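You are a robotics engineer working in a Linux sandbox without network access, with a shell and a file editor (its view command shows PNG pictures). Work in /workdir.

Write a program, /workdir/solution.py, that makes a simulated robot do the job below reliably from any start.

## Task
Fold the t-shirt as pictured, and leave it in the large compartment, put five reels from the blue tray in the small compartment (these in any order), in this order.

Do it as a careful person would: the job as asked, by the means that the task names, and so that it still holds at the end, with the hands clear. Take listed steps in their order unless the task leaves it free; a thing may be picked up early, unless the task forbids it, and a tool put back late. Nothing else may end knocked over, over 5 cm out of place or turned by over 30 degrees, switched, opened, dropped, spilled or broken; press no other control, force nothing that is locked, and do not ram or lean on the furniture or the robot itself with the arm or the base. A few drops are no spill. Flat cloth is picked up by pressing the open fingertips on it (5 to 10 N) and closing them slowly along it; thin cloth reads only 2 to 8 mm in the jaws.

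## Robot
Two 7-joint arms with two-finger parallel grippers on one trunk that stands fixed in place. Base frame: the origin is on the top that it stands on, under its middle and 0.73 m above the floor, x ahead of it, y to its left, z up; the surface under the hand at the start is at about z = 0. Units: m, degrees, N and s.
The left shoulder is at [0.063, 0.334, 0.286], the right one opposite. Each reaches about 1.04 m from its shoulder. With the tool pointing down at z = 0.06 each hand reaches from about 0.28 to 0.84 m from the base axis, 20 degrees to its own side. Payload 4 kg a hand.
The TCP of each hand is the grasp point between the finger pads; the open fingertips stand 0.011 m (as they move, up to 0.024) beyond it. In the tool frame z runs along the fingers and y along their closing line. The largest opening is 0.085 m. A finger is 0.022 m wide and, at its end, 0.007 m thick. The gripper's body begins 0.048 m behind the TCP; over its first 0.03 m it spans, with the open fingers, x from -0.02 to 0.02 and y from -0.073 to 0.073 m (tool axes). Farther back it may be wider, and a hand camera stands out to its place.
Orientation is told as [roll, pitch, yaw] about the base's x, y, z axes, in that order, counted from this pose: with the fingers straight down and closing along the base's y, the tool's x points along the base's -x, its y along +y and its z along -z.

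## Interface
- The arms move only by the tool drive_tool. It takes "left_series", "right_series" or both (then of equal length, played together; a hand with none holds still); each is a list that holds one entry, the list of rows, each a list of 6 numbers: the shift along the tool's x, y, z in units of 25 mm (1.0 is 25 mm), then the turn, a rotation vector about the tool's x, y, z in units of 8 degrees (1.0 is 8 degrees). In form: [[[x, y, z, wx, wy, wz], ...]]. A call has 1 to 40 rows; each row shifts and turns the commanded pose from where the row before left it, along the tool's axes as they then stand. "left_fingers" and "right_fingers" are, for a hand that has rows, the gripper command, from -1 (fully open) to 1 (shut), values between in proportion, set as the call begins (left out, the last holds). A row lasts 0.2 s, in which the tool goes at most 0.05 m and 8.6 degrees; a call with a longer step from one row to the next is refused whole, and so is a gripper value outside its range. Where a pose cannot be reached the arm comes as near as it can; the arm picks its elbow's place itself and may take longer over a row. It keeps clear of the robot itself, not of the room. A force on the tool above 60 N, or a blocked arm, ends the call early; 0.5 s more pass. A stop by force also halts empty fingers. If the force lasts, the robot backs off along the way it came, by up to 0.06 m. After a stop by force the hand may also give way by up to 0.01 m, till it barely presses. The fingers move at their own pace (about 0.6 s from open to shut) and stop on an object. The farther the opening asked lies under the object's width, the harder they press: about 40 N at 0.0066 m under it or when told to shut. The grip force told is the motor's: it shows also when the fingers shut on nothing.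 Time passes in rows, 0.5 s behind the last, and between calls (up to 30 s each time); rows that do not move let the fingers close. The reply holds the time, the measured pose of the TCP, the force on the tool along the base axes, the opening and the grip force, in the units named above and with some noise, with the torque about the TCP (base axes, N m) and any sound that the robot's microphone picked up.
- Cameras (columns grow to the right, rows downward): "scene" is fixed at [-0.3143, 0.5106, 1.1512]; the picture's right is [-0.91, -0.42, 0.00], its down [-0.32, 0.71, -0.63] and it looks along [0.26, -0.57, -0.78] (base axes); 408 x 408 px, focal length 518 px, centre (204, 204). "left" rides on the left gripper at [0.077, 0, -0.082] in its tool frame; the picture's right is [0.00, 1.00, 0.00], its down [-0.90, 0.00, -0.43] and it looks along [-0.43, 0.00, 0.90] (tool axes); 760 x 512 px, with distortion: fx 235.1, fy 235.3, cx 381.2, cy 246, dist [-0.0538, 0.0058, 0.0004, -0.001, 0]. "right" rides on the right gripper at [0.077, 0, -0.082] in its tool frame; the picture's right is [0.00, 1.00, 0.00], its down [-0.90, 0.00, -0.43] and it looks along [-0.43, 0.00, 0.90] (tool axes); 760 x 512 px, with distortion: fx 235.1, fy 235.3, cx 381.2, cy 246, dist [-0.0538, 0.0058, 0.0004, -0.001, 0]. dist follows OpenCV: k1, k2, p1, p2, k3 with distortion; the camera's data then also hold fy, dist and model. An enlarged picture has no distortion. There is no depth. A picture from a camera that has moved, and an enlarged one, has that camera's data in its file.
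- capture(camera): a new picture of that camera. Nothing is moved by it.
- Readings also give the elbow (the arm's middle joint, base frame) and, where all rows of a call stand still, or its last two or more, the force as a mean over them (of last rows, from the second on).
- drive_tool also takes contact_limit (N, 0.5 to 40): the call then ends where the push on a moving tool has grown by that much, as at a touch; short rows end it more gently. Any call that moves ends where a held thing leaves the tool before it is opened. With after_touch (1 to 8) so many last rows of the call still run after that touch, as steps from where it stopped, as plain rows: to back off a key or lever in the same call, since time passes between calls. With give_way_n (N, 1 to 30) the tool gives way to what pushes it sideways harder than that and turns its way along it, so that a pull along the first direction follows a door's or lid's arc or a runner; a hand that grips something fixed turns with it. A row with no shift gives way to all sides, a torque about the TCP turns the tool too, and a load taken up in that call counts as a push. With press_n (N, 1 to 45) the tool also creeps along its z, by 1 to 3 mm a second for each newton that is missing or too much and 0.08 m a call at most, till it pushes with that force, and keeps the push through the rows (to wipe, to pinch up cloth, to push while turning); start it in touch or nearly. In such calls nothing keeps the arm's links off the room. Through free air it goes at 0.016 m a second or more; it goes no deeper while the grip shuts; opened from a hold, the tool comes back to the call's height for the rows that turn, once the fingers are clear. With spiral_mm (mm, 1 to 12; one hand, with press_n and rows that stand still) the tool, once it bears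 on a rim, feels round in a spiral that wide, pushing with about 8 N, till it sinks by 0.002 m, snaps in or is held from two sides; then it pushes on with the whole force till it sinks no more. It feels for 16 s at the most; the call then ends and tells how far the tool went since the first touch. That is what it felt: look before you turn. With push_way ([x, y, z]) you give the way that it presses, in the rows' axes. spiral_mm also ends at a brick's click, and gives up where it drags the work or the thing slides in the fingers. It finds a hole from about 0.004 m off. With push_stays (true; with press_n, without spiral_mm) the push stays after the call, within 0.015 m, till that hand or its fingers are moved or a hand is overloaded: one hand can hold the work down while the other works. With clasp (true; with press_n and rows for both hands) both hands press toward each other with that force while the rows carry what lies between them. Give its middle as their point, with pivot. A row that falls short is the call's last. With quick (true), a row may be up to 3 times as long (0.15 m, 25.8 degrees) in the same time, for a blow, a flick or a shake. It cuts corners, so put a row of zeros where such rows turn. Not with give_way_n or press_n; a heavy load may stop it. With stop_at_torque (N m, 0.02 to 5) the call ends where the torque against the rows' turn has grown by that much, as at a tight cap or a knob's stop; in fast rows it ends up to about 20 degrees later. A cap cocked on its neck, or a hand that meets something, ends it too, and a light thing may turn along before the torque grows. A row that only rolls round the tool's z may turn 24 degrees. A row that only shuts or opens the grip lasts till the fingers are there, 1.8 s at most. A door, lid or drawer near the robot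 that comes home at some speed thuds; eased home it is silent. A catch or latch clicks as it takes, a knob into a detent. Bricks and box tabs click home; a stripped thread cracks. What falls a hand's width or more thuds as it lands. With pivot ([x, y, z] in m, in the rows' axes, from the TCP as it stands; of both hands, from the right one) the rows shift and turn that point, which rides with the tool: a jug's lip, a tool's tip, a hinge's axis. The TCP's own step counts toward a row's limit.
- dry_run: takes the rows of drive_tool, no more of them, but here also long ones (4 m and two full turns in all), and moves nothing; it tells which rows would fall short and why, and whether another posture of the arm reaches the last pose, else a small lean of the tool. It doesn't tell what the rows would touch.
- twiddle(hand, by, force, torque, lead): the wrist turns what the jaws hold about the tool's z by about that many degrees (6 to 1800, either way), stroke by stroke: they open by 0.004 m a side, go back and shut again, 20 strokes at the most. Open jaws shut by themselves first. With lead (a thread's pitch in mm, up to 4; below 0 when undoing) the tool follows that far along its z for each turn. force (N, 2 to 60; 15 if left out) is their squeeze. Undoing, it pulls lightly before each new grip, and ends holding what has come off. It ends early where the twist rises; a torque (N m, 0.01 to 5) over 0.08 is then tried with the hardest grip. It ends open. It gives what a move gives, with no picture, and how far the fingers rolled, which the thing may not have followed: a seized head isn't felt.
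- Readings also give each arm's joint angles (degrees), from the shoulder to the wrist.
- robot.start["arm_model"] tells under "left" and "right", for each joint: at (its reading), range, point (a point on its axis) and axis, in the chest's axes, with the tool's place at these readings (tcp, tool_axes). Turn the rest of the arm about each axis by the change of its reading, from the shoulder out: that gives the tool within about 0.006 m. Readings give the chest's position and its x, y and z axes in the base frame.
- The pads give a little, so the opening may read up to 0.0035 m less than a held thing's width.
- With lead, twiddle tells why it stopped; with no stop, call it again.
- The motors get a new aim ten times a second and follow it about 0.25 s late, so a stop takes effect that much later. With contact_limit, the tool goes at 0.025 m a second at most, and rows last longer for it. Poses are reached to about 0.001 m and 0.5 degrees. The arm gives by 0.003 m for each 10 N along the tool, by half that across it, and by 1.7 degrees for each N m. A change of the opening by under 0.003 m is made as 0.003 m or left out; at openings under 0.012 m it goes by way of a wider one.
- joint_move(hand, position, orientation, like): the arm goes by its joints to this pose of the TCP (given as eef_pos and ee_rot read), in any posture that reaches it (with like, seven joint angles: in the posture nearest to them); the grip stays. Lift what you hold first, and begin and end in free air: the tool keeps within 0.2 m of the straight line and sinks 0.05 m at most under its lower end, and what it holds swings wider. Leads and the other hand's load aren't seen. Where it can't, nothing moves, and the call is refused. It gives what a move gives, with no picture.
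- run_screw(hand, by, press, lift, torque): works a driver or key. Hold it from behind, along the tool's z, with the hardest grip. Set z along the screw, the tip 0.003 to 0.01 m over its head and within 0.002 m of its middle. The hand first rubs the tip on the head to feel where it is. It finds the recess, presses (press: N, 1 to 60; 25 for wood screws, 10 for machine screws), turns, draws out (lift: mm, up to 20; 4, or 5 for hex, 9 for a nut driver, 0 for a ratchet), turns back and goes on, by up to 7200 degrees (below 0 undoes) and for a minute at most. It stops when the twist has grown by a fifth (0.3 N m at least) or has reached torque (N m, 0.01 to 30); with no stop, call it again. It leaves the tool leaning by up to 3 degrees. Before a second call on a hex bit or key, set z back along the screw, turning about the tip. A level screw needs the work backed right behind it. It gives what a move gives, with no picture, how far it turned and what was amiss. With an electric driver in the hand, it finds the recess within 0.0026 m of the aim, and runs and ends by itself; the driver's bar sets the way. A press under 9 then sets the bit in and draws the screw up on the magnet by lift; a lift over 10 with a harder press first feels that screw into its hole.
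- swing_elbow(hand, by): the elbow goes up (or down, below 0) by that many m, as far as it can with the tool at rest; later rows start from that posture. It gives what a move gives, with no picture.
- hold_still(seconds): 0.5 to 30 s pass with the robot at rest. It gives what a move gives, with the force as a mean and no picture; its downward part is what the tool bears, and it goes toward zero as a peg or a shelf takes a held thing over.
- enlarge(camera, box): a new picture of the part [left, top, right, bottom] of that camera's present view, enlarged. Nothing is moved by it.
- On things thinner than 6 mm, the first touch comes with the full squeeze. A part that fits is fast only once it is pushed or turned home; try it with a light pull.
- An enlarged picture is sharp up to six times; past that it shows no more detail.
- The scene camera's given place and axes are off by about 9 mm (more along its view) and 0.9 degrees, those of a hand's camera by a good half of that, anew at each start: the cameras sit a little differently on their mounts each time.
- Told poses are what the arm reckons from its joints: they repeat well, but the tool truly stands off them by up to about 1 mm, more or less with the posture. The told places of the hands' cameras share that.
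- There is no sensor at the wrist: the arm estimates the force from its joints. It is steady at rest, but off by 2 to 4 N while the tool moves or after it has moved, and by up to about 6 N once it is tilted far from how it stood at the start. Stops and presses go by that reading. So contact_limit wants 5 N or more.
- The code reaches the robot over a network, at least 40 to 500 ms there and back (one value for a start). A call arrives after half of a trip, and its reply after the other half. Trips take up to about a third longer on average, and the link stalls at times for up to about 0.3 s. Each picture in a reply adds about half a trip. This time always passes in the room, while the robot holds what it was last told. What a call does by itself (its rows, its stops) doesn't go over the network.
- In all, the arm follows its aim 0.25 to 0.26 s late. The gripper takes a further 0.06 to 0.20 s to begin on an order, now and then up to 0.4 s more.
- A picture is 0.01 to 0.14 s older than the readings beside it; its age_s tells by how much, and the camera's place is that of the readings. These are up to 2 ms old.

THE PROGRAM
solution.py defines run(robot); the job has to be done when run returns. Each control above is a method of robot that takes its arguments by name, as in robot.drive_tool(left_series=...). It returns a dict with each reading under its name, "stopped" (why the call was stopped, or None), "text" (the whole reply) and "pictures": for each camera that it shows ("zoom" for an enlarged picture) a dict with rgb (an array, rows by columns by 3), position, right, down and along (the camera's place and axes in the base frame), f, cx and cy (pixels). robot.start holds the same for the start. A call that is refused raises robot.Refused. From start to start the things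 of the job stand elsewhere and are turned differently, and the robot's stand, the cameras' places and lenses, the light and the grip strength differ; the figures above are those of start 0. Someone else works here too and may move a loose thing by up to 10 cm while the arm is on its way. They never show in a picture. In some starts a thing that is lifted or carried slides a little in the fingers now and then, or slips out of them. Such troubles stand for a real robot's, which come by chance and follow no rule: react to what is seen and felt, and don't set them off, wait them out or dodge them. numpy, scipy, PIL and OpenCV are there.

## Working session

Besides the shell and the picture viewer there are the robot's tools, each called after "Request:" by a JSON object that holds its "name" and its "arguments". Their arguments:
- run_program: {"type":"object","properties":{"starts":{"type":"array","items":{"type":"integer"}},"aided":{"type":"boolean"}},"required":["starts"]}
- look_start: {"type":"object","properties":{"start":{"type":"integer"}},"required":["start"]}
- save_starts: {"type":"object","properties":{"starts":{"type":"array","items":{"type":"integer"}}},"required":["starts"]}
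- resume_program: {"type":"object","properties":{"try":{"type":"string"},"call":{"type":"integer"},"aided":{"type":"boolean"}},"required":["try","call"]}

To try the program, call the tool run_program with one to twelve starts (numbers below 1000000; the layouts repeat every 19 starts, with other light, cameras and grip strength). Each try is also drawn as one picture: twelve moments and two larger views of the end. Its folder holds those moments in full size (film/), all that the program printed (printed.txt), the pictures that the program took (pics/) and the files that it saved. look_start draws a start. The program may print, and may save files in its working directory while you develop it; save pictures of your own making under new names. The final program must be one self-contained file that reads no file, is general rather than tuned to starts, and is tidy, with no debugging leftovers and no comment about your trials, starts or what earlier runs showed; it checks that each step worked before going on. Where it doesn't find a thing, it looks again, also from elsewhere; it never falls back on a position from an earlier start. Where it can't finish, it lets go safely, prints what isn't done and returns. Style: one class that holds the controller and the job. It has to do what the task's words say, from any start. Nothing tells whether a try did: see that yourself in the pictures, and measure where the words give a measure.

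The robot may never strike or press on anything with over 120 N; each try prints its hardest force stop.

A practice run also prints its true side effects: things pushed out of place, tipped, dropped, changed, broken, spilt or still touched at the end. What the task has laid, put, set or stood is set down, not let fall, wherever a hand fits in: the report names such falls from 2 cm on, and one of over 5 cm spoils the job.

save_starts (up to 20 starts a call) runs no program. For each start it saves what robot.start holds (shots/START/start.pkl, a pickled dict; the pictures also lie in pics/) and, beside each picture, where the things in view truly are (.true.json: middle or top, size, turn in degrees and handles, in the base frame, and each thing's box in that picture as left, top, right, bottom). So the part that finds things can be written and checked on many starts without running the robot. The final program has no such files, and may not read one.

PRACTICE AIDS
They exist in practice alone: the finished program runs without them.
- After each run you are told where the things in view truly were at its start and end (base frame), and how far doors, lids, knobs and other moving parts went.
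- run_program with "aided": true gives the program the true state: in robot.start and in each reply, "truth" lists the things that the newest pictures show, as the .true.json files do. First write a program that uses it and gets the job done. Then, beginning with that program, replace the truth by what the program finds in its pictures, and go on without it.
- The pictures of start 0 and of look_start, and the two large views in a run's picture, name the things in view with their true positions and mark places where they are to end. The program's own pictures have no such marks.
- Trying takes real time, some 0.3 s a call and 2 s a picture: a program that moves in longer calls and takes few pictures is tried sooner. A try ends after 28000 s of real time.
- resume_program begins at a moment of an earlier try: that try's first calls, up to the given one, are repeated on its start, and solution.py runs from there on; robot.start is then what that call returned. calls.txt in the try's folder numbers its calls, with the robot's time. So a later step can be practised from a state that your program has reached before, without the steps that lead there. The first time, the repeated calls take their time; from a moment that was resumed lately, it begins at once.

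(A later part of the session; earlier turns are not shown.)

```bash
cd /workdir; cat src/50_motion.py src/55_posture.py dev.py
```

```text
class Packer:
    """The controller and the job."""

    def __init__(self, robot):
        self.robot = robot
        self.state = robot.start
        self.models = robot.start["arm_model"]
        self.chest = np.array(robot.start["chest position"])
        self.setup()

    # ------------------------------------------------------------ arm model

    def pose(self, hand):
        return np.array(self.state[hand + "_eef_pos"]), rpy(*self.state[hand + "_ee_rot"])

    def gap(self, hand):
        return self.state[hand + "_finger_gap"]

    def base(self, hand):
        return np.array(self.models[hand]["point"][0][:2]) + self.chest[:2]

    def forward(self, hand, joints):
        """TCP, tool axes, and the points and axes of the joints."""
        model = self.models[hand]
        rot, shift = np.eye(3), self.chest.copy()
        points, axes = [], []
        for point, axis, zero, angle in zip(model["point"], model["axis"], model["at"], joints):
            points.append(rot @ point + shift)
            axes.append(rot @ axis)
            rot = rot @ turn(axis, angle - zero)
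            shift = points[-1] - rot @ point
        return (rot @ model["tcp"] + shift, rot @ np.transpose(model["tool_axes"]),
                np.array(points), np.array(axes))

    def shortfall(self, hand, poses):
        """How far (m) the arm would stay off the worst of these poses, taken in turn."""
        joints = np.array(self.state[hand + "_joint angles"], float)
        low, high = np.transpose(self.models[hand]["range"]) + [[2.0], [-2.0]]
        worst = 0.0
        for position, rot in poses:
            for _ in range(6):
                tcp, axes, points, hinges = self.forward(hand, joints)
                error = np.r_[position - tcp, 0.3 * rotvec(rot @ axes.T)]
                if np.linalg.norm(error) < 0.002:
                    break
                jac = np.vstack([np.cross(hinges, tcp - points).T, 0.3 * hinges.T])
                inverse = jac.T @ np.linalg.inv(jac @ jac.T + 3e-4 * np.eye(6))
                elbow_up = np.eye(7)[2] * np.radians(-0.15 * joints[2])
                step = inverse @ error + (np.eye(7) - inverse @ jac) @ elbow_up
                joints = np.clip(joints + np.clip(np.degrees(step), -25, 25), low, high)
            worst = max(worst, np.linalg.norm(error))
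        return worst

    # ------------------------------------------------------------ motion

    @staticmethod
    def between(start, end, long_way=False):
        """A function 0..1 -> pose from start to end, with the length and the angle of that way."""
        (p0, r0), (p1, r1) = start, end
        axis = np.cross(r0[:, 2], r1[:, 2])
        lean = np.degrees(np.arctan2(np.linalg.norm(axis), r0[:, 2] @ r1[:, 2]))
        axis = unit(axis)
        rest = (turn(axis, lean) @ r0).T @ r1
        spin = np.degrees(np.arctan2(rest[1, 0], rest[0, 0]))
        if long_way:
            spin -= np.copysign(360, spin)

        def pose(t):
            return p0 + t * (p1 - p0), turn(axis, t * lean) @ r0 @ turn(UP, t * spin)
        return pose, np.linalg.norm(p1 - p0), np.hypot(lean, spin)

    def best_way(self, hand, position, rot, either=True, via=()):
        """The waypoint for a pose with the least turn that the wrist allows, and its shortfall."""
        start = self.pose(hand)
        before = []
        for point in via:
            before.append((np.asarray(point, float), start[1]))
        start = before[-1] if before else start
        position = np.asarray(position, float)
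        options = [(position, r, long_way) for long_way in (False, True)
                   for r in ([rot, rot @ turn(UP, 180)] if either else [rot])]
        ways = [self.between(start, option[:2], option[2]) for option in options]
        best = None
        for index in np.argsort([way[2] for way in ways]):
            pose, length, angle = ways[index]
            steps = int(max(length / 0.08, angle / 20)) + 1
            short = self.shortfall(hand, before + [pose(t) for t in np.linspace(0, 1, steps + 1)[1:]])
            if best is None or short < best[1] - 0.01:
                best = options[index], short
            if short < 0.006:
                break
        return best

    def call(self, name, **arguments):
        try:
            self.state = getattr(self.robot, name)(**arguments)
        except self.robot.Refused as refusal:
            raise Failed(f"{name} was refused: {refusal}")
        return self.state

    def drive(self, paths, speed=0.2, spin=40.0, gaps=None, rest=0, **options):
        """Take the hands through their waypoints together. Returns why it stopped early, or None.

        A waypoint is a position, or (position, tool axes), or (position, tool axes, long way round).
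        """
        legs = {}
        for hand, waypoints in paths.items():
            last, legs[hand] = self.pose(hand), []
            for waypoint in waypoints:
                if not isinstance(waypoint, tuple):
                    waypoint = (waypoint, last[1])
                end = (np.asarray(waypoint[0], float), waypoint[1])
                legs[hand].append(self.between(last, end, *waypoint[2:]))
                last = end
        times = {hand: np.array([max(length / speed, angle / spin, 1e-3) for _, length, angle in leg])
                 for hand, leg in legs.items()}
        if len({len(t) for t in times.values()}) == 1:
            times = dict.fromkeys(times, np.max(list(times.values()), axis=0))
        count = int(np.ceil(max(t.sum() for t in times.values()) / 0.2))
        rows = {}
        for hand, leg in legs.items():
            ends = np.r_[0, np.cumsum(times[hand])]
            marks = np.interp(np.linspace(0, ends[-1], count + 1), ends, np.arange(len(ends)))
            poses = [leg[i][0](m - i) for m in marks for i in [min(int(m), len(leg) - 1)]]
            if min(wall_room(*pose) for pose in poses) < min(wall_room(*poses[0]), 0.0) - 0.004:
                raise Failed(f"the {hand} hand would touch the wall")
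            rows[hand] = [np.r_[r0.T @ (p1 - p0) / 0.025, np.degrees(rotvec(r0.T @ r1)) / 8].tolist()
                          for (p0, r0), (p1, r1) in zip(poses, poses[1:])] + [[0.0] * 6] * rest
        if speed > 0.24 or spin > 42:
            options["quick"] = True
        for hand, gap in (gaps or {}).items():
            options[hand + "_fingers"] = self.finger_command(gap)
        for first in range(0, count + rest, 40):
            series = {hand + "_series": [r[first:first + 40]] for hand, r in rows.items()}
            if self.call("drive_tool", **series, **options)["stopped"]:
                return self.state["stopped"]
        return None

    @staticmethod
    def finger_command(gap):
        return float(np.clip(1 - 2 * gap / OPEN, -1, 1))

    def jaws(self, gaps, rows=1, **options):
        """Set the openings with the arms at rest."""
        for hand, gap in gaps.items():
            options[hand + "_series"] = [[[0.0] * 6] * rows]
            options[hand + "_fingers"] = self.finger_command(gap)
        self.call("drive_tool", **options)

    def strain(self, hand, tcp, along):
        """How far (m) the wrist lies outside its easy room, for fingers pointing these ways."""
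        wrist = tcp - WRIST * along
        flat = wrist[..., :2] - self.base(hand)
        radius = np.linalg.norm(flat, axis=-1)
        rise = wrist[..., 2] - self.chest[2]
        span = np.hypot(radius, rise)
        bend = np.arccos(np.clip((span ** 2 + FOREARM ** 2 - UPPER_ARM ** 2) / (2 * span * FOREARM), -1, 1))
        slope = np.arctan2(rise, radius) - bend
        outward = np.sum(along[..., :2] * flat, axis=-1) / radius
        kink = np.degrees(np.arccos(np.clip(outward * np.cos(slope) + along[..., 2] * np.sin(slope), -1, 1)))
        excess = [0.22 - radius, 0.258 - span, span - 0.705, (kink - 108) / 200,
                  wrist[..., 0] - (WALL - 0.06), 0.14 - np.hypot(wrist[..., 0], wrist[..., 1])]
        return sum(np.maximum(e, 0) for e in excess)

    def easy(self, hand, tcp, closing, camera=None, lean=(0.0, 0.0), level=False):
        """A pose with the fingers as near to pointing down as the arm allows with ease.

        closing is the level closing line, camera the side on which the camera should ride,
        lean the wanted level part of the fingers' way. With level, both tips stay equally high.
        """
        tcp, closing = np.asarray(tcp, float), unit(closing[:2])
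        steps = np.arange(-0.9, 0.901, 0.03)
        across, lengthwise = np.meshgrid(steps, [0.0] if level else steps)
        flat = (across[..., None] * left_of(closing) + lengthwise[..., None] * closing).reshape(-1, 2)
        flat = flat[np.linalg.norm(flat, axis=1) < 0.95]
        along = np.c_[flat, -np.sqrt(1 - np.sum(flat ** 2, axis=1))]
        cost = np.sum((flat - lean) ** 2, axis=1) + 30 * self.strain(hand, tcp, along)
        rot = tool(along[np.argmin(cost)], at(closing, 0))
        if camera is None:
            camera = tcp[:2] - self.base(hand)
        if rot[:2, 0] @ np.asarray(camera)[:2] < 0:
            rot = rot @ turn(UP, 180)
        if wall_room(tcp, rot) < min(0.0, wall_room(tcp, rot @ turn(UP, 180))):
            rot = rot @ turn(UP, 180)
        return tcp, rot

    def travel(self, goals, gaps=None, height=0.2, fast=True):
        """Take empty hands to these poses, crossing the bench no lower than height."""
        paths = {}
        for hand, (position, rot) in goals.items():
            here = self.pose(hand)[0]
            via = [at(here, max(here[2], height))]
            over = at(position, max(position[2], height))
            paths[hand] = via + [self.best_way(hand, over, rot, False, via)[0], np.asarray(position, float)]
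        stopped = self.drive(paths, *((0.36, 75.0) if fast else ()), gaps=gaps)
        if stopped:
            raise Failed(stopped)

    def off(self, hand, goal):
        """How far (m) the hand is from a pose, its turn counted at the length of the gripper."""
        position, rot = self.pose(hand)
        return np.linalg.norm(position - goal[0]) + 0.1 * np.linalg.norm(rotvec(rot.T @ goal[1]))

    def rest_pose(self, hand):
        return self.easy(hand, [0.33, 0.17 if hand == "left" else -0.52, 0.33], (0, 1), (-1, 0))

    def raise_elbow(self, hand):
        """Bring an elbow that has wandered to the side back over the arm."""
        joints = self.state[hand + "_joint angles"]
        if abs(joints[2]) < 45 and abs(joints[4]) < 100:
            return
        position, rot = self.pose(hand)
        swing = bearing(position[:2] - WRIST * rot[:2, 2] - self.base(hand))
        roll = (swing - bearing(rot[:, 0]) + 180) % 360 - 180
        like = [-SIDE[hand] * swing, 20.0, 0.0, 85.0, 0.0, 75.0, SIDE[hand] * roll]
        angles = Rotation.from_matrix(rot @ DOWN).as_euler("xyz", degrees=True)
        self.call("joint_move", hand=hand, position=position.tolist(), orientation=angles.tolist(),
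                  like=[float(np.clip(a, -174, 174)) for a in like])

import sys,os,time,glob,pickle,json
import numpy as np, cv2
def build(root='/workdir/src'):
    return ''.join(open(f).read() for f in sorted(glob.glob(root+'/*.py')))
exec(compile(build(),'built','exec'),globals())
def save(p,im): cv2.imwrite(p,np.ascontiguousarray(im[...,::-1] if im.ndim==3 else im))
def load(p):
    c=json.load(open(p.replace('.png','.json')))
    for k in('position','right','down','along'): c[k]=np.array(c[k])
    c['rgb']=cv2.imread(p)[...,::-1].copy(); return c
def ortho(c,x0=-0.1,x1=0.7,y0=-0.8,y1=0.45,res=0.002,z=0):
    X,Y=np.meshgrid(np.arange(x1,x0,-res),np.arange(y1,y0,-res),indexing='ij')
    uv=project(c,np.stack([X,Y,np.full_like(X,z)],-1)).astype(np.float32)
    return cv2.remap(c['rgb'],uv[...,0],uv[...,1],cv2.INTER_CUBIC)
def grid(im,x1=0.7,y1=0.45,res=0.002,step=0.1):
    im=im.copy()
    for k in np.arange(-2,2,step):
        r=int(round((x1-k)/res)); c=int(round((y1-k)/res))
        if 0<=r<im.shape[0]: im[r,::6]=(0,0,255); cv2.putText(im,f'{k:.2f}',(2,r-2),0,0.35,(0,0,255),1)
        if 0<=c<im.shape[1]: im[::6,c]=(0,0,255); cv2.putText(im,f'{k:.2f}',(c+2,10),0,0.35,(0,0,255),1)
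    return im
def runno():
    import re; return int(re.search(r'runs/(\d+)',os.getcwd()).group(1))
def stno():
    import re; return int(re.search(r'start(\d+)',os.getcwd()).group(1))
def truth0(name,st=None):
    st=stno() if st is None else st
    for c in('scene','left','right'):
        for t in json.load(open(f'/workdir/shots/{st%19}/pics/000_{c}.true.json'))['things']:
            if name in t['name']: return t
class Dev(Packer):
    def __init__(s,robot):
        s.logf=open('log.txt','w',buffering=1); s.n=0; s.t0=time.time(); s.truth=robot.start.get('truth'); s.ns=0
        for name in ('drive_tool','capture','enlarge','joint_move','hold_still','swing_elbow','dry_run'): pass
        if 'arm_model' not in robot.start:
            s.log('keys',list(robot.start)); z=pickle.load(open(f'/workdir/shots/{stno()%19}/start.pkl','rb')); robot.start['arm_model']=z['arm_model']
        super().__init__(robot)
    if not hasattr(Packer,'setup'):
        def setup(s): pass
    def log(s,*a): print(*a,file=s.logf)
    def call(s,name,**k):
        t=time.time(); t1=s.state['time']; r=super().call(name,**k); s.n+=1
        hs=[h for h in HANDS if h+'_series' in k or k.get('hand')==h]
        for h in hs:
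            s.log(f"#{s.n} {r['time']:.0f}s {h[0]} {(np.array(r[h+'_eef_pos'])*1000).round().astype(int).tolist()} {[int(round(a)) for a in r[h+'_ee_rot']]} F{[int(round(f)) for f in r[h+'_wrist_force']]} g{r[h+'_finger_gap']*1000:.1f} {r[h+'_finger_force']:.0f} q{[int(a) for a in r[h+'_joint angles']]}".replace(', ',','), (r['stopped'] or '')[:60])
        ex=[l for l in r['text'].split('\n') if not l.startswith(('left','right','time','chest','stopped')) and 'so far' not in l]
        if ex: s.log('   !!',ex)
        return r
    def cap(s,cam,box=None):
        r=s.robot.capture(camera=cam) if box is None else s.robot.enlarge(camera=cam,box=box); s.n+=1
        if r.get('truth') is not None: s.truth=r['truth']; s.shirt()
        return list(r['pictures'].values())[0]
    def shirt(s):
        for t in s.truth or []:
            if 'shirt' in t['name']:
                m=lambda a:str((np.array(a)*1000).round().astype(int).tolist()).replace(', ',',')
                l=f"   S top {m(t['top_z'])} own {m(t['own_corners'])} neck {m(t['neck'])} open {t['lies_open']}"
                if l!=getattr(s,'last',''): s.log(l)
                s.last=l; return t
    def snap(s,name,im):
        s.ns+=1; save(f'd{s.ns:02d}_{name}.png',im)
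```

```bash
cd /workdir; for f in exp2.py exp3.py exp4.py exp5.py exp7.py exp8.py exp9.py exp10.py show.sh mont.py; do echo "#### $f"; cat $f; done
```

```text
#### exp2.py
import sys; sys.path.insert(0,'/workdir')
from dev import *
class X(Dev):
    def leaf_pose(s,foot,yaw,up=0.10,beta=75):
        w=at(heading(yaw),0); back=at(left_of(heading(yaw)),0)
        slope=back*np.sin(np.radians(27))+UP*np.cos(np.radians(27)); n=np.cross(w,slope)
        z=w*np.sin(np.radians(beta))-slope*np.cos(np.radians(beta))
        R=tool(z,n)
        if R[2,0]<0: R=R@turn(UP,180)
        return at(foot,0)+slope*up+w*0.005,R
    def slide(s,h,foot,yaw,ys):
        best=max(((u,b) for u in (0.07,0.08,0.09,0.1,0.11) for b in (70,75,80,85,90)),key=lambda k:min(0.6-(lambda p,R:(p-0.37*R[:,2])[0])(*s.leaf_pose(foot,yaw,*k)),(lambda p,R:(p-0.31*R[:,2])[2])(*s.leaf_pose(foot,yaw,*k))-0.055,0.03)-1e-4*abs(k[1]-75)-0.01*abs(k[0]-0.1))
        s.log('grip',best)
        p,R=s.leaf_pose(foot,yaw,*best); pre=p-0.055*R[:,2]
        stand=np.array([min(pre[0]-0.04,0.42),pre[1],pre[2]+0.03])
        s.travel({h:(stand,R)},gaps={h:0.05},height=0.3); s.drive({h:[pre,p]},speed=0.12)
        s.jaws({h:0})
        b=s.leaf_pose([0.447,ys],-90,*best)
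        s.drive({h:[s.leaf_pose([0.447,foot[1]-0.02],-90,*best),b]},speed=0.15,spin=20)
        s.jaws({h:0.05}); q=b[0]-0.06*b[1][:,2]; s.drive({h:[q,q+[-0.1,0.02,0.1]]})
    def park(s):
        t=truth0('leaflet'); yaw=t['yaw']; w=heading(yaw); foot=np.array(t['centre'][:2])-0.21*w-0.0955*left_of(w)
        s.travel({h:s.rest_pose(h) for h in HANDS},height=0.35)
        s.slide('left',foot,yaw,-0.33); s.home('left')
        s.slide('right',np.array([0.447,-0.33]),-90,-0.74)
        s.travel({'right':s.easy('right',[0.38,-0.4,0.3],(0,1),(-1,0))}); s.raise_elbow('right')
    def home(s,*hs):
        s.travel({h:s.rest_pose(h) for h in hs})
        for h in hs: s.raise_elbow(h)
    def top(s,h,name,y=-0.14):
        s.travel({h:(np.array([0.38,y,0.4]),rpy(0,5,0))},gaps={h:OPEN})
        c=s.cap(h); c=s.cap(h,[180,30,580,300]); s.snap(name,grid(ortho(c,0.1,0.7,-0.5,0.2,0.001),0.7,0.2,0.001)); return c
    def pinch(s,P,gap,style=0):
        s.travel({h:(at(p,0.045),R) for h,(p,R) in P.items()},gaps={h:gap for h in P},height=0.12)
        z=tip_length(gap)
        if style==0:
            s.drive({h:[at(p,z*-R[2,2]+0.003)] for h,(p,R) in P.items()},speed=0.05)
            s.jaws({h:0 for h in P},press_n=6)
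        else:
            s.drive({h:[at(p,z*-R[2,2]+0.000)] for h,(p,R) in P.items()},speed=0.05)
            s.drive({h:[at(p,0.0243*-R[2,2]+0.000)] for h,(p,R) in P.items()},speed=0.005,gaps={h:0 for h in P})
def run(robot):
    s=X(robot); st=stno(); s.park()
    t=truth0('shirt'); k=np.array(t['own_corners'][2]); u=unit(np.array(t['centre'][:2])-k[:2]); g=k[:2]+0.012*u
    s.travel({'left':(at(g,0.04),rpy())},gaps={'left':0.04})
    s.drive({'left':[at(g,0.026)]},speed=0.05)
    s.jaws({'left':0},press_n=6)
    s.drive({'left':[at(g,0.2),(np.array([0.33,-0.12,0.4]),rpy(-20,0,0)),(np.array([0.33,-0.1,0.68]),rpy(-70,0,0))]},speed=0.23,gaps={'left':0})
    s.cap('left'); c=np.array(s.shirt()['own_corners'])
    R=tool([0.15,1,-0.15],[1,0,0]); g=c[3]+[0,0,0.015]
    wp,sh=s.best_way('right',g-0.16*R[:,2],R if R[2,0]>0 else R@turn(UP,180),False); s.log('short',sh)
    s.drive({'right':[wp]},speed=0.4,spin=80,gaps={'right':OPEN}); s.cap('right'); c=np.array(s.shirt()['own_corners']); g=c[3]+[0,0,0.012]
    s.drive({'right':[g]}); s.jaws({'right':0})
    yc=-0.14
    def both(x,half,z,closing=(1,0),lean=0.): return {h:s.easy(h,[x,yc+SIDE[h]*half,z],closing,(0,-SIDE[h]) if closing[0] else (-1,0),lean=(lean,0)) for h in HANDS}
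    def path(*L): return {h:[l[h] for l in L] for h in HANDS}
    def S(x,z):
        d=both(x,0.22,z); d['left']=s.easy('left',d['left'][0],(0,1),(-1,0)); return d
    s.drive(path(S(0.33,0.42),S(0.22,0.36),S(0.25,0.26),S(0.46,0.08),S(0.54,0.04)))
    s.jaws({'left':0.04,'right':0.04})
    s.home('left','right'); s.top('left','laid')
    c=np.array(s.shirt()['own_corners'][:2]); c=c[np.argsort(-c[:,1])]
    if abs(np.linalg.norm(c[0]-c[1])-0.32)>0.03: return
    v=[0,2,5,6,14,16,17,18].index(st)
    closing=(0,1) if v%2 else (1,0); gap=0.04 if v%4<2 else 0.03
    P={h:s.easy(h,c[i]+[0.012 if closing[0] else 0.016,-SIDE[h]*(0.016 if closing[0] else 0.012),0.024],closing,(0,-SIDE[h]) if closing[0] else (1,0),level=True) for i,h in enumerate(HANDS)}
    if closing[0]: P['right']=s.easy('right',P['right'][0],(0.6,-0.8),(0.8,0.6),level=True)
    s.pinch(P,gap,v//4)
    s.cap('left'); s.cap('right')
    def H(x,z): return {h:s.easy(h,[x,yc+SIDE[h]*0.143,z],P[h][1][:2,1],P[h][1][:2,0]) for h in HANDS}
    s.drive(path(H(0.3,0.15),H(0.42,0.49),H(0.59,0.46),H(0.59,0.42),H(0.52,0.35),H(0.26,0.1),H(0.19,0.035)),gaps={h:0 for h in HANDS})
    s.cap('left'); s.cap('right')
    s.jaws({h:0.04 for h in HANDS})
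    s.home('left','right'); s.top('left','flat')
#### exp3.py
import sys; sys.path.insert(0,'/workdir')
from dev import *
from exp2 import X
class Y(X):
    def pin(s,P,gap=0.036,press=False,dz=-0.0005):
        s.travel({h:(at(p,0.05),R) for h,(p,R) in P.items()},gaps={h:gap for h in P},height=0.1)
        def low(p,R,g): return at(p,tip_length(g)*-R[2,2]+0.011*abs(R[2,0])*0.7)
        if press:
            s.drive({h:[low(p,R,gap)+[0,0,0.003]] for h,(p,R) in P.items()},speed=0.05)
            s.jaws({h:0 for h in P},press_n=6)
        else:
            s.drive({h:[low(p,R,gap)+[0,0,dz]] for h,(p,R) in P.items()},speed=0.05)
            s.drive({h:[low(p,R,0)+[0,0,dz]] for h,(p,R) in P.items()},speed=0.005,gaps={h:0 for h in P},rest=2)
    def tippose(s,h,xy,z,closing,camera,lean=(0,0),level=True):
        p,R=s.easy(h,at(xy,z+0.024),closing,camera,lean,level); return at(xy,z)-0.024*R[:,2],R
    def look(s,name,h='left'):
        o='right' if h=='left' else 'left'
        s.drive({k:[s.pose(k)[0]+[0,0,0.07]] for k in HANDS})
        s.travel({o:s.rest_pose(o),h:s.rest_pose(h)}); c=s.top(h,name); return c
#### exp4.py
import sys; sys.path.insert(0,'/workdir')
from dev import *
from exp3 import Y
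class Z(Y):
    def fold(s,G,inward,gap=0.032,bite=0.022,z1=0.012,drag=0.012):
        """G: hand -> (edge point, distance to the fold line, camera, lean)"""
        c=np.asarray(inward,float)
        P={h:s.tippose(h,e+c*(bite-gap/2),0,c,cam,lean) for h,(e,d,cam,lean) in G.items()}
        s.pin(P,gap)
        path={h:[] for h in G}
        for h,(e,d,cam,lean) in G.items():
            L=e+c*(d-drag); r=d-bite
            for a in np.linspace(0,180,9)[1:]:
                t=np.radians(a); xy=L-c*r*np.cos(t); z=0.004+r*np.sin(t)*0.85+z1*a/180
                path[h].append((at(xy,z)-0.024*P[h][1][:,2],P[h][1]))
        s.drive(path,speed=0.12,gaps={h:0 for h in G})
        for h in G: s.cap(h)
        s.jaws({h:0.05 for h in G})
#### exp5.py
import sys; sys.path.insert(0,'/workdir')
from dev import *
from exp4 import Z
def run(robot):
    s=Z(robot)
    s.travel({'left':s.rest_pose('left')}); s.raise_elbow('left')
    gap=0.034; bite=0.024
    E={'left':np.array([0.162,-0.073]),'right':np.array([0.157,-0.211])}
    c=np.array([1.0,0.0])
    P={'left':s.tippose('left',E['left']+c*(bite-gap/2),0,c,(0,1),(0,-0.33)),'right':s.tippose('right',E['right']+c*(bite-gap/2),0,c,(0,-1),(0,-0.25))}
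    s.pin(P,gap,dz=0.001)
    path={h:[] for h in P}
    for h in P:
        L=np.array([0.37,-0.14+SIDE[h]*0.068]); r=0.37-0.16-bite+0.01
        for a in np.linspace(0,180,11)[1:]:
            t=np.radians(a); xy=L-c*r*np.cos(t); z=0.004+r*np.sin(t)*0.8+0.018*a/180
            R=turn([0,1,0],-max(0,a-90)/90*0)@P[h][1]
            path[h].append((at(xy,z)-0.024*R[:,2],R))
    s.drive(path,speed=0.18,gaps={h:0 for h in P})
    for h in P: s.cap(h)
    s.drive({h:[s.pose(h)[0]+[0.012,0,0.004]] for h in P},gaps={h:0.03 for h in P},speed=0.03)
    s.look('half')
    s.travel({'left':(np.array([0.42,0.12,0.1]),tool([0,-1,-0.55],[1,0,0])@turn(UP,180) if tool([0,-1,-0.55],[1,0,0])[2,0]<0 else tool([0,-1,-0.55],[1,0,0]))})
    s.snap('side',s.cap('left',[230,60,530,300])['rgb'])
#### exp7.py
import sys; sys.path.insert(0,'/workdir')
from dev import *
from exp4 import Z
def run(robot):
    s=Z(robot); v=runno()%2; s.log('variant',v,time.ctime())
    s.travel({'left':s.rest_pose('left')}); s.raise_elbow('left')
    gap=0.034; bite=0.024; c=np.array([1.0,0.0]); yc=-0.142
    def RR(h,lean,t=0):
        R=tool([0,-np.sin(np.radians(lean)),-np.cos(np.radians(lean))],[1,0,0])
        if R[1,0]*SIDE[h]<0: R=R@turn(UP,180)
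        return turn([0,1,0],-t)@R
    LE={'left':20,'right':20}
    def T(x,z,y=yc,t=0,half=0.068): return {h:(np.array([x,y+SIDE[h]*half,z])-0.024*RR(h,LE[h],t)[:,2],RR(h,LE[h],t)) for h in HANDS}
    def path(*L): return {h:[l[h] for l in L] for h in HANDS}
    s.pin(T(0.16+bite-gap/2,0),gap,dz=0.002)
    s.drive(path(T(0.17,0.04),T(0.19,0.15),T(0.25,0.19),T(0.31,0.195),T(0.38,0.17),T(0.45,0.11,t=-10),T(0.505,0.025,t=-20)),speed=0.2,gaps={h:0 for h in HANDS})
    for h in HANDS: s.cap(h)
    s.jaws({h:0.02 for h in HANDS})
    s.drive(path(T(0.53,0.025,t=-20),T(0.54,0.07)),speed=0.1)
    s.cap('left'); t=s.shirt(); xe=max(t['neck'][0]+0.015,np.mean([k[0] for k in t['own_corners'][:2]])); s.log('xe',xe)
    s.cap('right')
    LE={'left':20,'right':10}
    gap,bite=((0.05,0.042),(0.07,0.06))[v]
    s.pin(T(xe-bite+gap/2,0),gap,dz=0.002)
    for h in HANDS: s.cap(h)
    s.drive(path(T(xe-0.04,0.05),T(xe-0.10,0.15),T(0.42,0.24),T(0.5,0.24),T(0.5,0.175)),speed=0.2,gaps={h:0 for h in HANDS},rest=1)
    for h in HANDS: s.cap(h)
    s.drive(path(T(0.44,0.15),T(0.36,0.085,t=15),T(0.30,0.02,t=25)),speed=0.15)
    for h in HANDS: s.cap(h)
    s.jaws({h:0.025 for h in HANDS})
    s.drive(path(T(0.265,0.022,t=25),T(0.25,0.06,t=10)),speed=0.1)
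    s.look('turned')
#### exp8.py
import sys; sys.path.insert(0,'/workdir')
from dev import *
from exp4 import Z
def run(robot):
    s=Z(robot)
    s.travel({'left':s.rest_pose('left')}); s.raise_elbow('left'); s.raise_elbow('right')
    yc=-0.143
    def RR(h,lean,t=0):
        R=tool([0,-np.sin(np.radians(lean)),-np.cos(np.radians(lean))],[1,0,0])
        if R[1,0]*SIDE[h]<0: R=R@turn(UP,180)
        return turn([0,1,0],-t)@R
    LE={'left':12,'right':0}
    def T(x,z,y=yc,t=0,half=0.068): return {h:(np.array([x+(0.003 if h=='right' else -0.003),y+SIDE[h]*half,z])-0.024*RR(h,LE[h],t)[:,2],RR(h,LE[h],t)) for h in HANDS}
    def path(*L): return {h:[l[h] for l in L] for h in HANDS}
    gap=0.045
    s.travel(T(0.395,0.05,t=15),gaps={h:gap for h in HANDS},height=0.12)
    s.drive(path(T(0.397,0.005,t=15)),speed=0.08)
    s.drive(path(T(0.405,0.003,t=15)),speed=0.03,gaps={h:0 for h in HANDS},rest=2)
    for h in HANDS: s.cap(h)
    s.drive(path(T(0.42,0.08,t=10),T(0.46,0.17),T(0.48,0.235),T(0.33,0.235)),speed=0.23,gaps={h:0 for h in HANDS})
    for h in HANDS: s.cap(h)
    s.drive(path(T(0.33,0.19),T(0.39,0.16),T(0.47,0.09,t=-5),T(0.525,0.015,t=-8)),speed=0.2)
    for h in HANDS: s.cap(h)
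    s.jaws({h:0.025 for h in HANDS})
    s.drive(path(T(0.55,0.025,t=0),T(0.55,0.06)),speed=0.1)
    s.look('turned')
#### exp9.py
import sys; sys.path.insert(0,'/workdir')
from dev import *
from exp4 import Z
class V(Z):
    def carry(s,G,c,gap=0.028,z1=0.012,tilt={},stroke=0.025,hk=0.85):
        """G: hand -> (pinch centre, target, camera, lean)"""
        P={h:s.tippose(h,g,0,c,cam,lean) for h,(g,t,cam,lean) in G.items()}
        s.pin(P,gap,dz=0.0012)
        path={h:[] for h in G}; ax=at(left_of(c),0)
        for h,(g,t,cam,lean) in G.items():
            r=np.linalg.norm(t-g)/2
            for a in np.linspace(0,1,9)[1:]:
                xy=g+(t-g)*(1-np.cos(np.pi*a))/2; z=0.004+r*np.sin(np.pi*a)*hk+z1*a
                R=turn(ax,tilt.get(h,0)*a)@P[h][1]
                path[h].append((at(xy,z)-0.024*R[:,2],R))
        s.drive(path,speed=0.12,gaps={h:0 for h in G})
        for h in G: s.cap(h)
        s.jaws({h:0.02 for h in G})
        s.drive({h:[s.pose(h)[0]+at(c*stroke,0.003),s.pose(h)[0]+at(c*(stroke+0.005),0.05)] for h in G},speed=0.12)
    def peek(s,h,name,xy):
        s.drive({h:[(at(xy,0.2),s.easy(h,at(xy,0.2),(0,1),(1,0))[1])]},gaps={h:0.05})
        c=s.cap(h); s.snap(name,grid(ortho(c,0.3,0.65,-0.4,0.15,0.001,0.005),0.65,0.15,0.001)); return s.shirt()
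def run(robot):
    s=V(robot)
    O=np.array([0.168,-0.14]); ev=unit([0.586-0.168,-0.128+0.14]); eu=left_of(ev)
    W=lambda u,w: O+u*eu+w*ev
    s.travel({'left':s.rest_pose('left')})
    s.carry({'left':(W(-0.152,0.018),W(-0.043,0.018),(1,0),(-0.28,0)),'right':(W(-0.14,0.33),W(-0.04,0.33),(1,0),(0,0))},eu,tilt={'left':25},stroke=0.02)
    t=s.peek('right','z1',[0.47,-0.22]); k=np.array(t['own_corners'][3][:2])
    s.carry({'right':(k+0.008*eu-0.008*ev,W(0.045,0.33),(1,0),(0,0))},eu,tilt={'right':20},z1=0.015,hk=0.7)
    s.look('right'); t=s.shirt()
    s.travel({'left':s.rest_pose('left')})
    k=np.array(t['own_corners'][1][:2]); O=k-0.158*eu
    s.carry({'right':(W(0.152,0.018),W(0.043,0.018),(1,0),(0,0)),'left':(W(0.14,0.33),W(0.04,0.33),(1,0),(0,0))},-eu,stroke=0.02)
    t=s.peek('left','z2',[0.47,-0.06]); k=np.array(t['own_corners'][2][:2])
    s.carry({'left':(k-0.008*eu-0.008*ev,W(-0.045,0.33),(1,0),(0,0))},-eu,z1=0.022,hk=0.7)
    s.look('left')
#### exp10.py
import sys; sys.path.insert(0,'/workdir')
from dev import *
def run(robot):
    s=Dev(robot)
    s.travel({h:s.rest_pose(h) for h in HANDS},height=0.35,gaps={h:OPEN for h in HANDS})
    for h in HANDS: s.cap(h)
    for x,off,z,cam,lean in ((0.30,0.02,0.26,125,(0.35,0.25)),(0.36,-0.02,0.36,70,(-0.2,0.3)),(0.30,0.04,0.22,15,(0.1,-0.1)),(0.33,0.0,0.33,-40,(0.2,0.35)),(0.30,0.0,0.33,0,(0.3,0.0))):
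        P={}
        for h in HANDS:
            k=SIDE[h]; d=heading(-k*cam); y=(0.1 if k>0 else -0.5)+k*off
            P[h]=s.easy(h,[x,y,z],left_of(d),d,(lean[0],-k*lean[1]))
        s.drive({h:[s.best_way(h,*P[h],False)[0]] for h in HANDS},speed=0.3,spin=70)
        for h in HANDS: s.cap(h)
#### show.sh
#!/bin/bash
# compact log of the newest run(s)
for R in $(ls -d /workdir/runs/* | tail -${1:-1}); do echo $R; sed 's/ q\[[^]]*\]//' $R/log.txt | cut -c1-200; tail -3 $R/printed.txt; done
#### mont.py
import sys,cv2,numpy as np,glob
def mont(files,out,cols=2,h=512):
    ims=[]
    for f in files:
        im=cv2.imread(f) if isinstance(f,str) else f
        im=cv2.resize(im,(int(im.shape[1]*h/im.shape[0]),h),interpolation=cv2.INTER_AREA if im.shape[0]>h else cv2.INTER_CUBIC)
        if isinstance(f,str): cv2.putText(im,f.split('/')[-1][:-4],(3,14),0,0.5,(0,255,255),1)
        ims.append(im)
    rows=[np.hstack(ims[i:i+cols]) for i in range(0,len(ims),cols)]
    W=max(r.shape[1] for r in rows)
    cv2.imwrite(out,np.vstack([np.pad(r,((0,0),(0,W-r.shape[1]),(0,0))) for r in rows]))
if __name__=='__main__':
    mont(sys.argv[3:],'/workdir/w/m.png',int(sys.argv[1]),int(sys.argv[2]))
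```

```bash
cd /workdir; ls runs; ls runs/017_start0 runs/017_start0/pics; cat shots/0/pics/000_scene.true.json | head -c 5000; python3 mont.py 3 400 runs/017_start0/pics/*_left.png runs/017_start0/pics/*_right.png
```

```text
002_start1
003_start0
004_start0
005_start0
005_start1
005_start2
005_start3
006_start0
007_start0
007_start1
007_start18
007_start8
008_start0
008_start14
008_start16
008_start17
008_start18
008_start2
008_start5
008_start6
009_start0
010_start0
011_start0
012_start0
013_start0
014_start0
015_start0
016_start0
017_start0
017_start1
017_start10
017_start12
017_start15
017_start17
017_start18
017_start3
017_start4
017_start7
017_start8
017_start9
runs/017_start0:
calls.txt
film
film.png
log.txt
pics
printed.txt
solution.py

runs/017_start0/pics:
000_left.json
000_left.png
000_right.json
000_right.png
000_scene.json
000_scene.png
002_left.json
002_left.png
003_right.json
003_right.png
006_left.json
006_left.png
007_right.json
007_right.png
010_left.json
010_left.png
011_right.json
011_right.png
013_left.json
013_left.png
014_right.json
014_right.png
016_left.json
016_left.png
017_right.json
017_right.png
020_left.json
020_left.png
021_right.json
021_right.png
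{"time_s": 0.0, "things": [{"name": "pink t-shirt", "centre": [0.192, -0.151, 0.032], "corners": [[0.091, -0.1, 0.004], [0.24, -0.268, 0.008], [0.29, -0.195, 0.002], [0.121, -0.051, 0.004]], "top_z": 0.111, "own_corners": [[0.113, -0.155, 0.001], [0.185, -0.146, 0.001], [0.241, -0.249, 0.001], [0.137, -0.074, 0.001]], "lies_open": 0.21, "neck": [0.276, -0.173, 0.005], "box": [96, 196, 161, 273]}, {"name": "reel", "centre": [0.089, 0.185, 0.015], "size": [0.033, 0.033, 0.022], "yaw": 173.0, "tilt": 0, "foot_top_z": [0.004, 0.026], "box": [85, 350, 102, 368]}, {"name": "small compartment", "top": [0.011, -0.583, 0.004], "size": [0.226, 0.072], "yaw": -92.0}, {"name": "reel", "centre": [0.053, 0.12, 0.015], "size": [0.033, 0.033, 0.022], "yaw": 148.0, "tilt": 0, "foot_top_z": [0.004, 0.026], "box": [114, 332, 130, 349]}, {"name": "reel", "centre": [0.159, 0.183, 0.015], "size": [0.033, 0.033, 0.022], "yaw": -137.0, "tilt": 0, "foot_top_z": [0.004, 0.026], "box": [59, 338, 76, 355]}, {"name": "reel", "centre": [0.192, 0.116, 0.015], "size": [0.033, 0.033, 0.022], "yaw": -112.0, "tilt": 0, "foot_top_z": [0.004, 0.026], "box": [64, 308, 80, 325]}, {"name": "reel", "centre": [0.122, 0.118, 0.015], "size": [0.033, 0.033, 0.022], "yaw": -162.0, "tilt": 0, "foot_top_z": [0.004, 0.026], "box": [88, 320, 104, 337]}, {"name": "folding leaflet", "centre": [0.509, -0.284, 0.133], "size": [0.42, 0.193, 0.265], "yaw": -86.0, "tilt": 0, "foot_top_z": [0.0, 0.265], "box": [0, 49, 116, 230]}, {"name": "kit tray", "centre": [0.148, -0.587, 0.011], "size": [0.235, 0.355, 0.022], "yaw": -92.0, "tilt": 0, "foot_top_z": [0.0, 0.022], "box": [140, 94, 273, 179]}]}
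```

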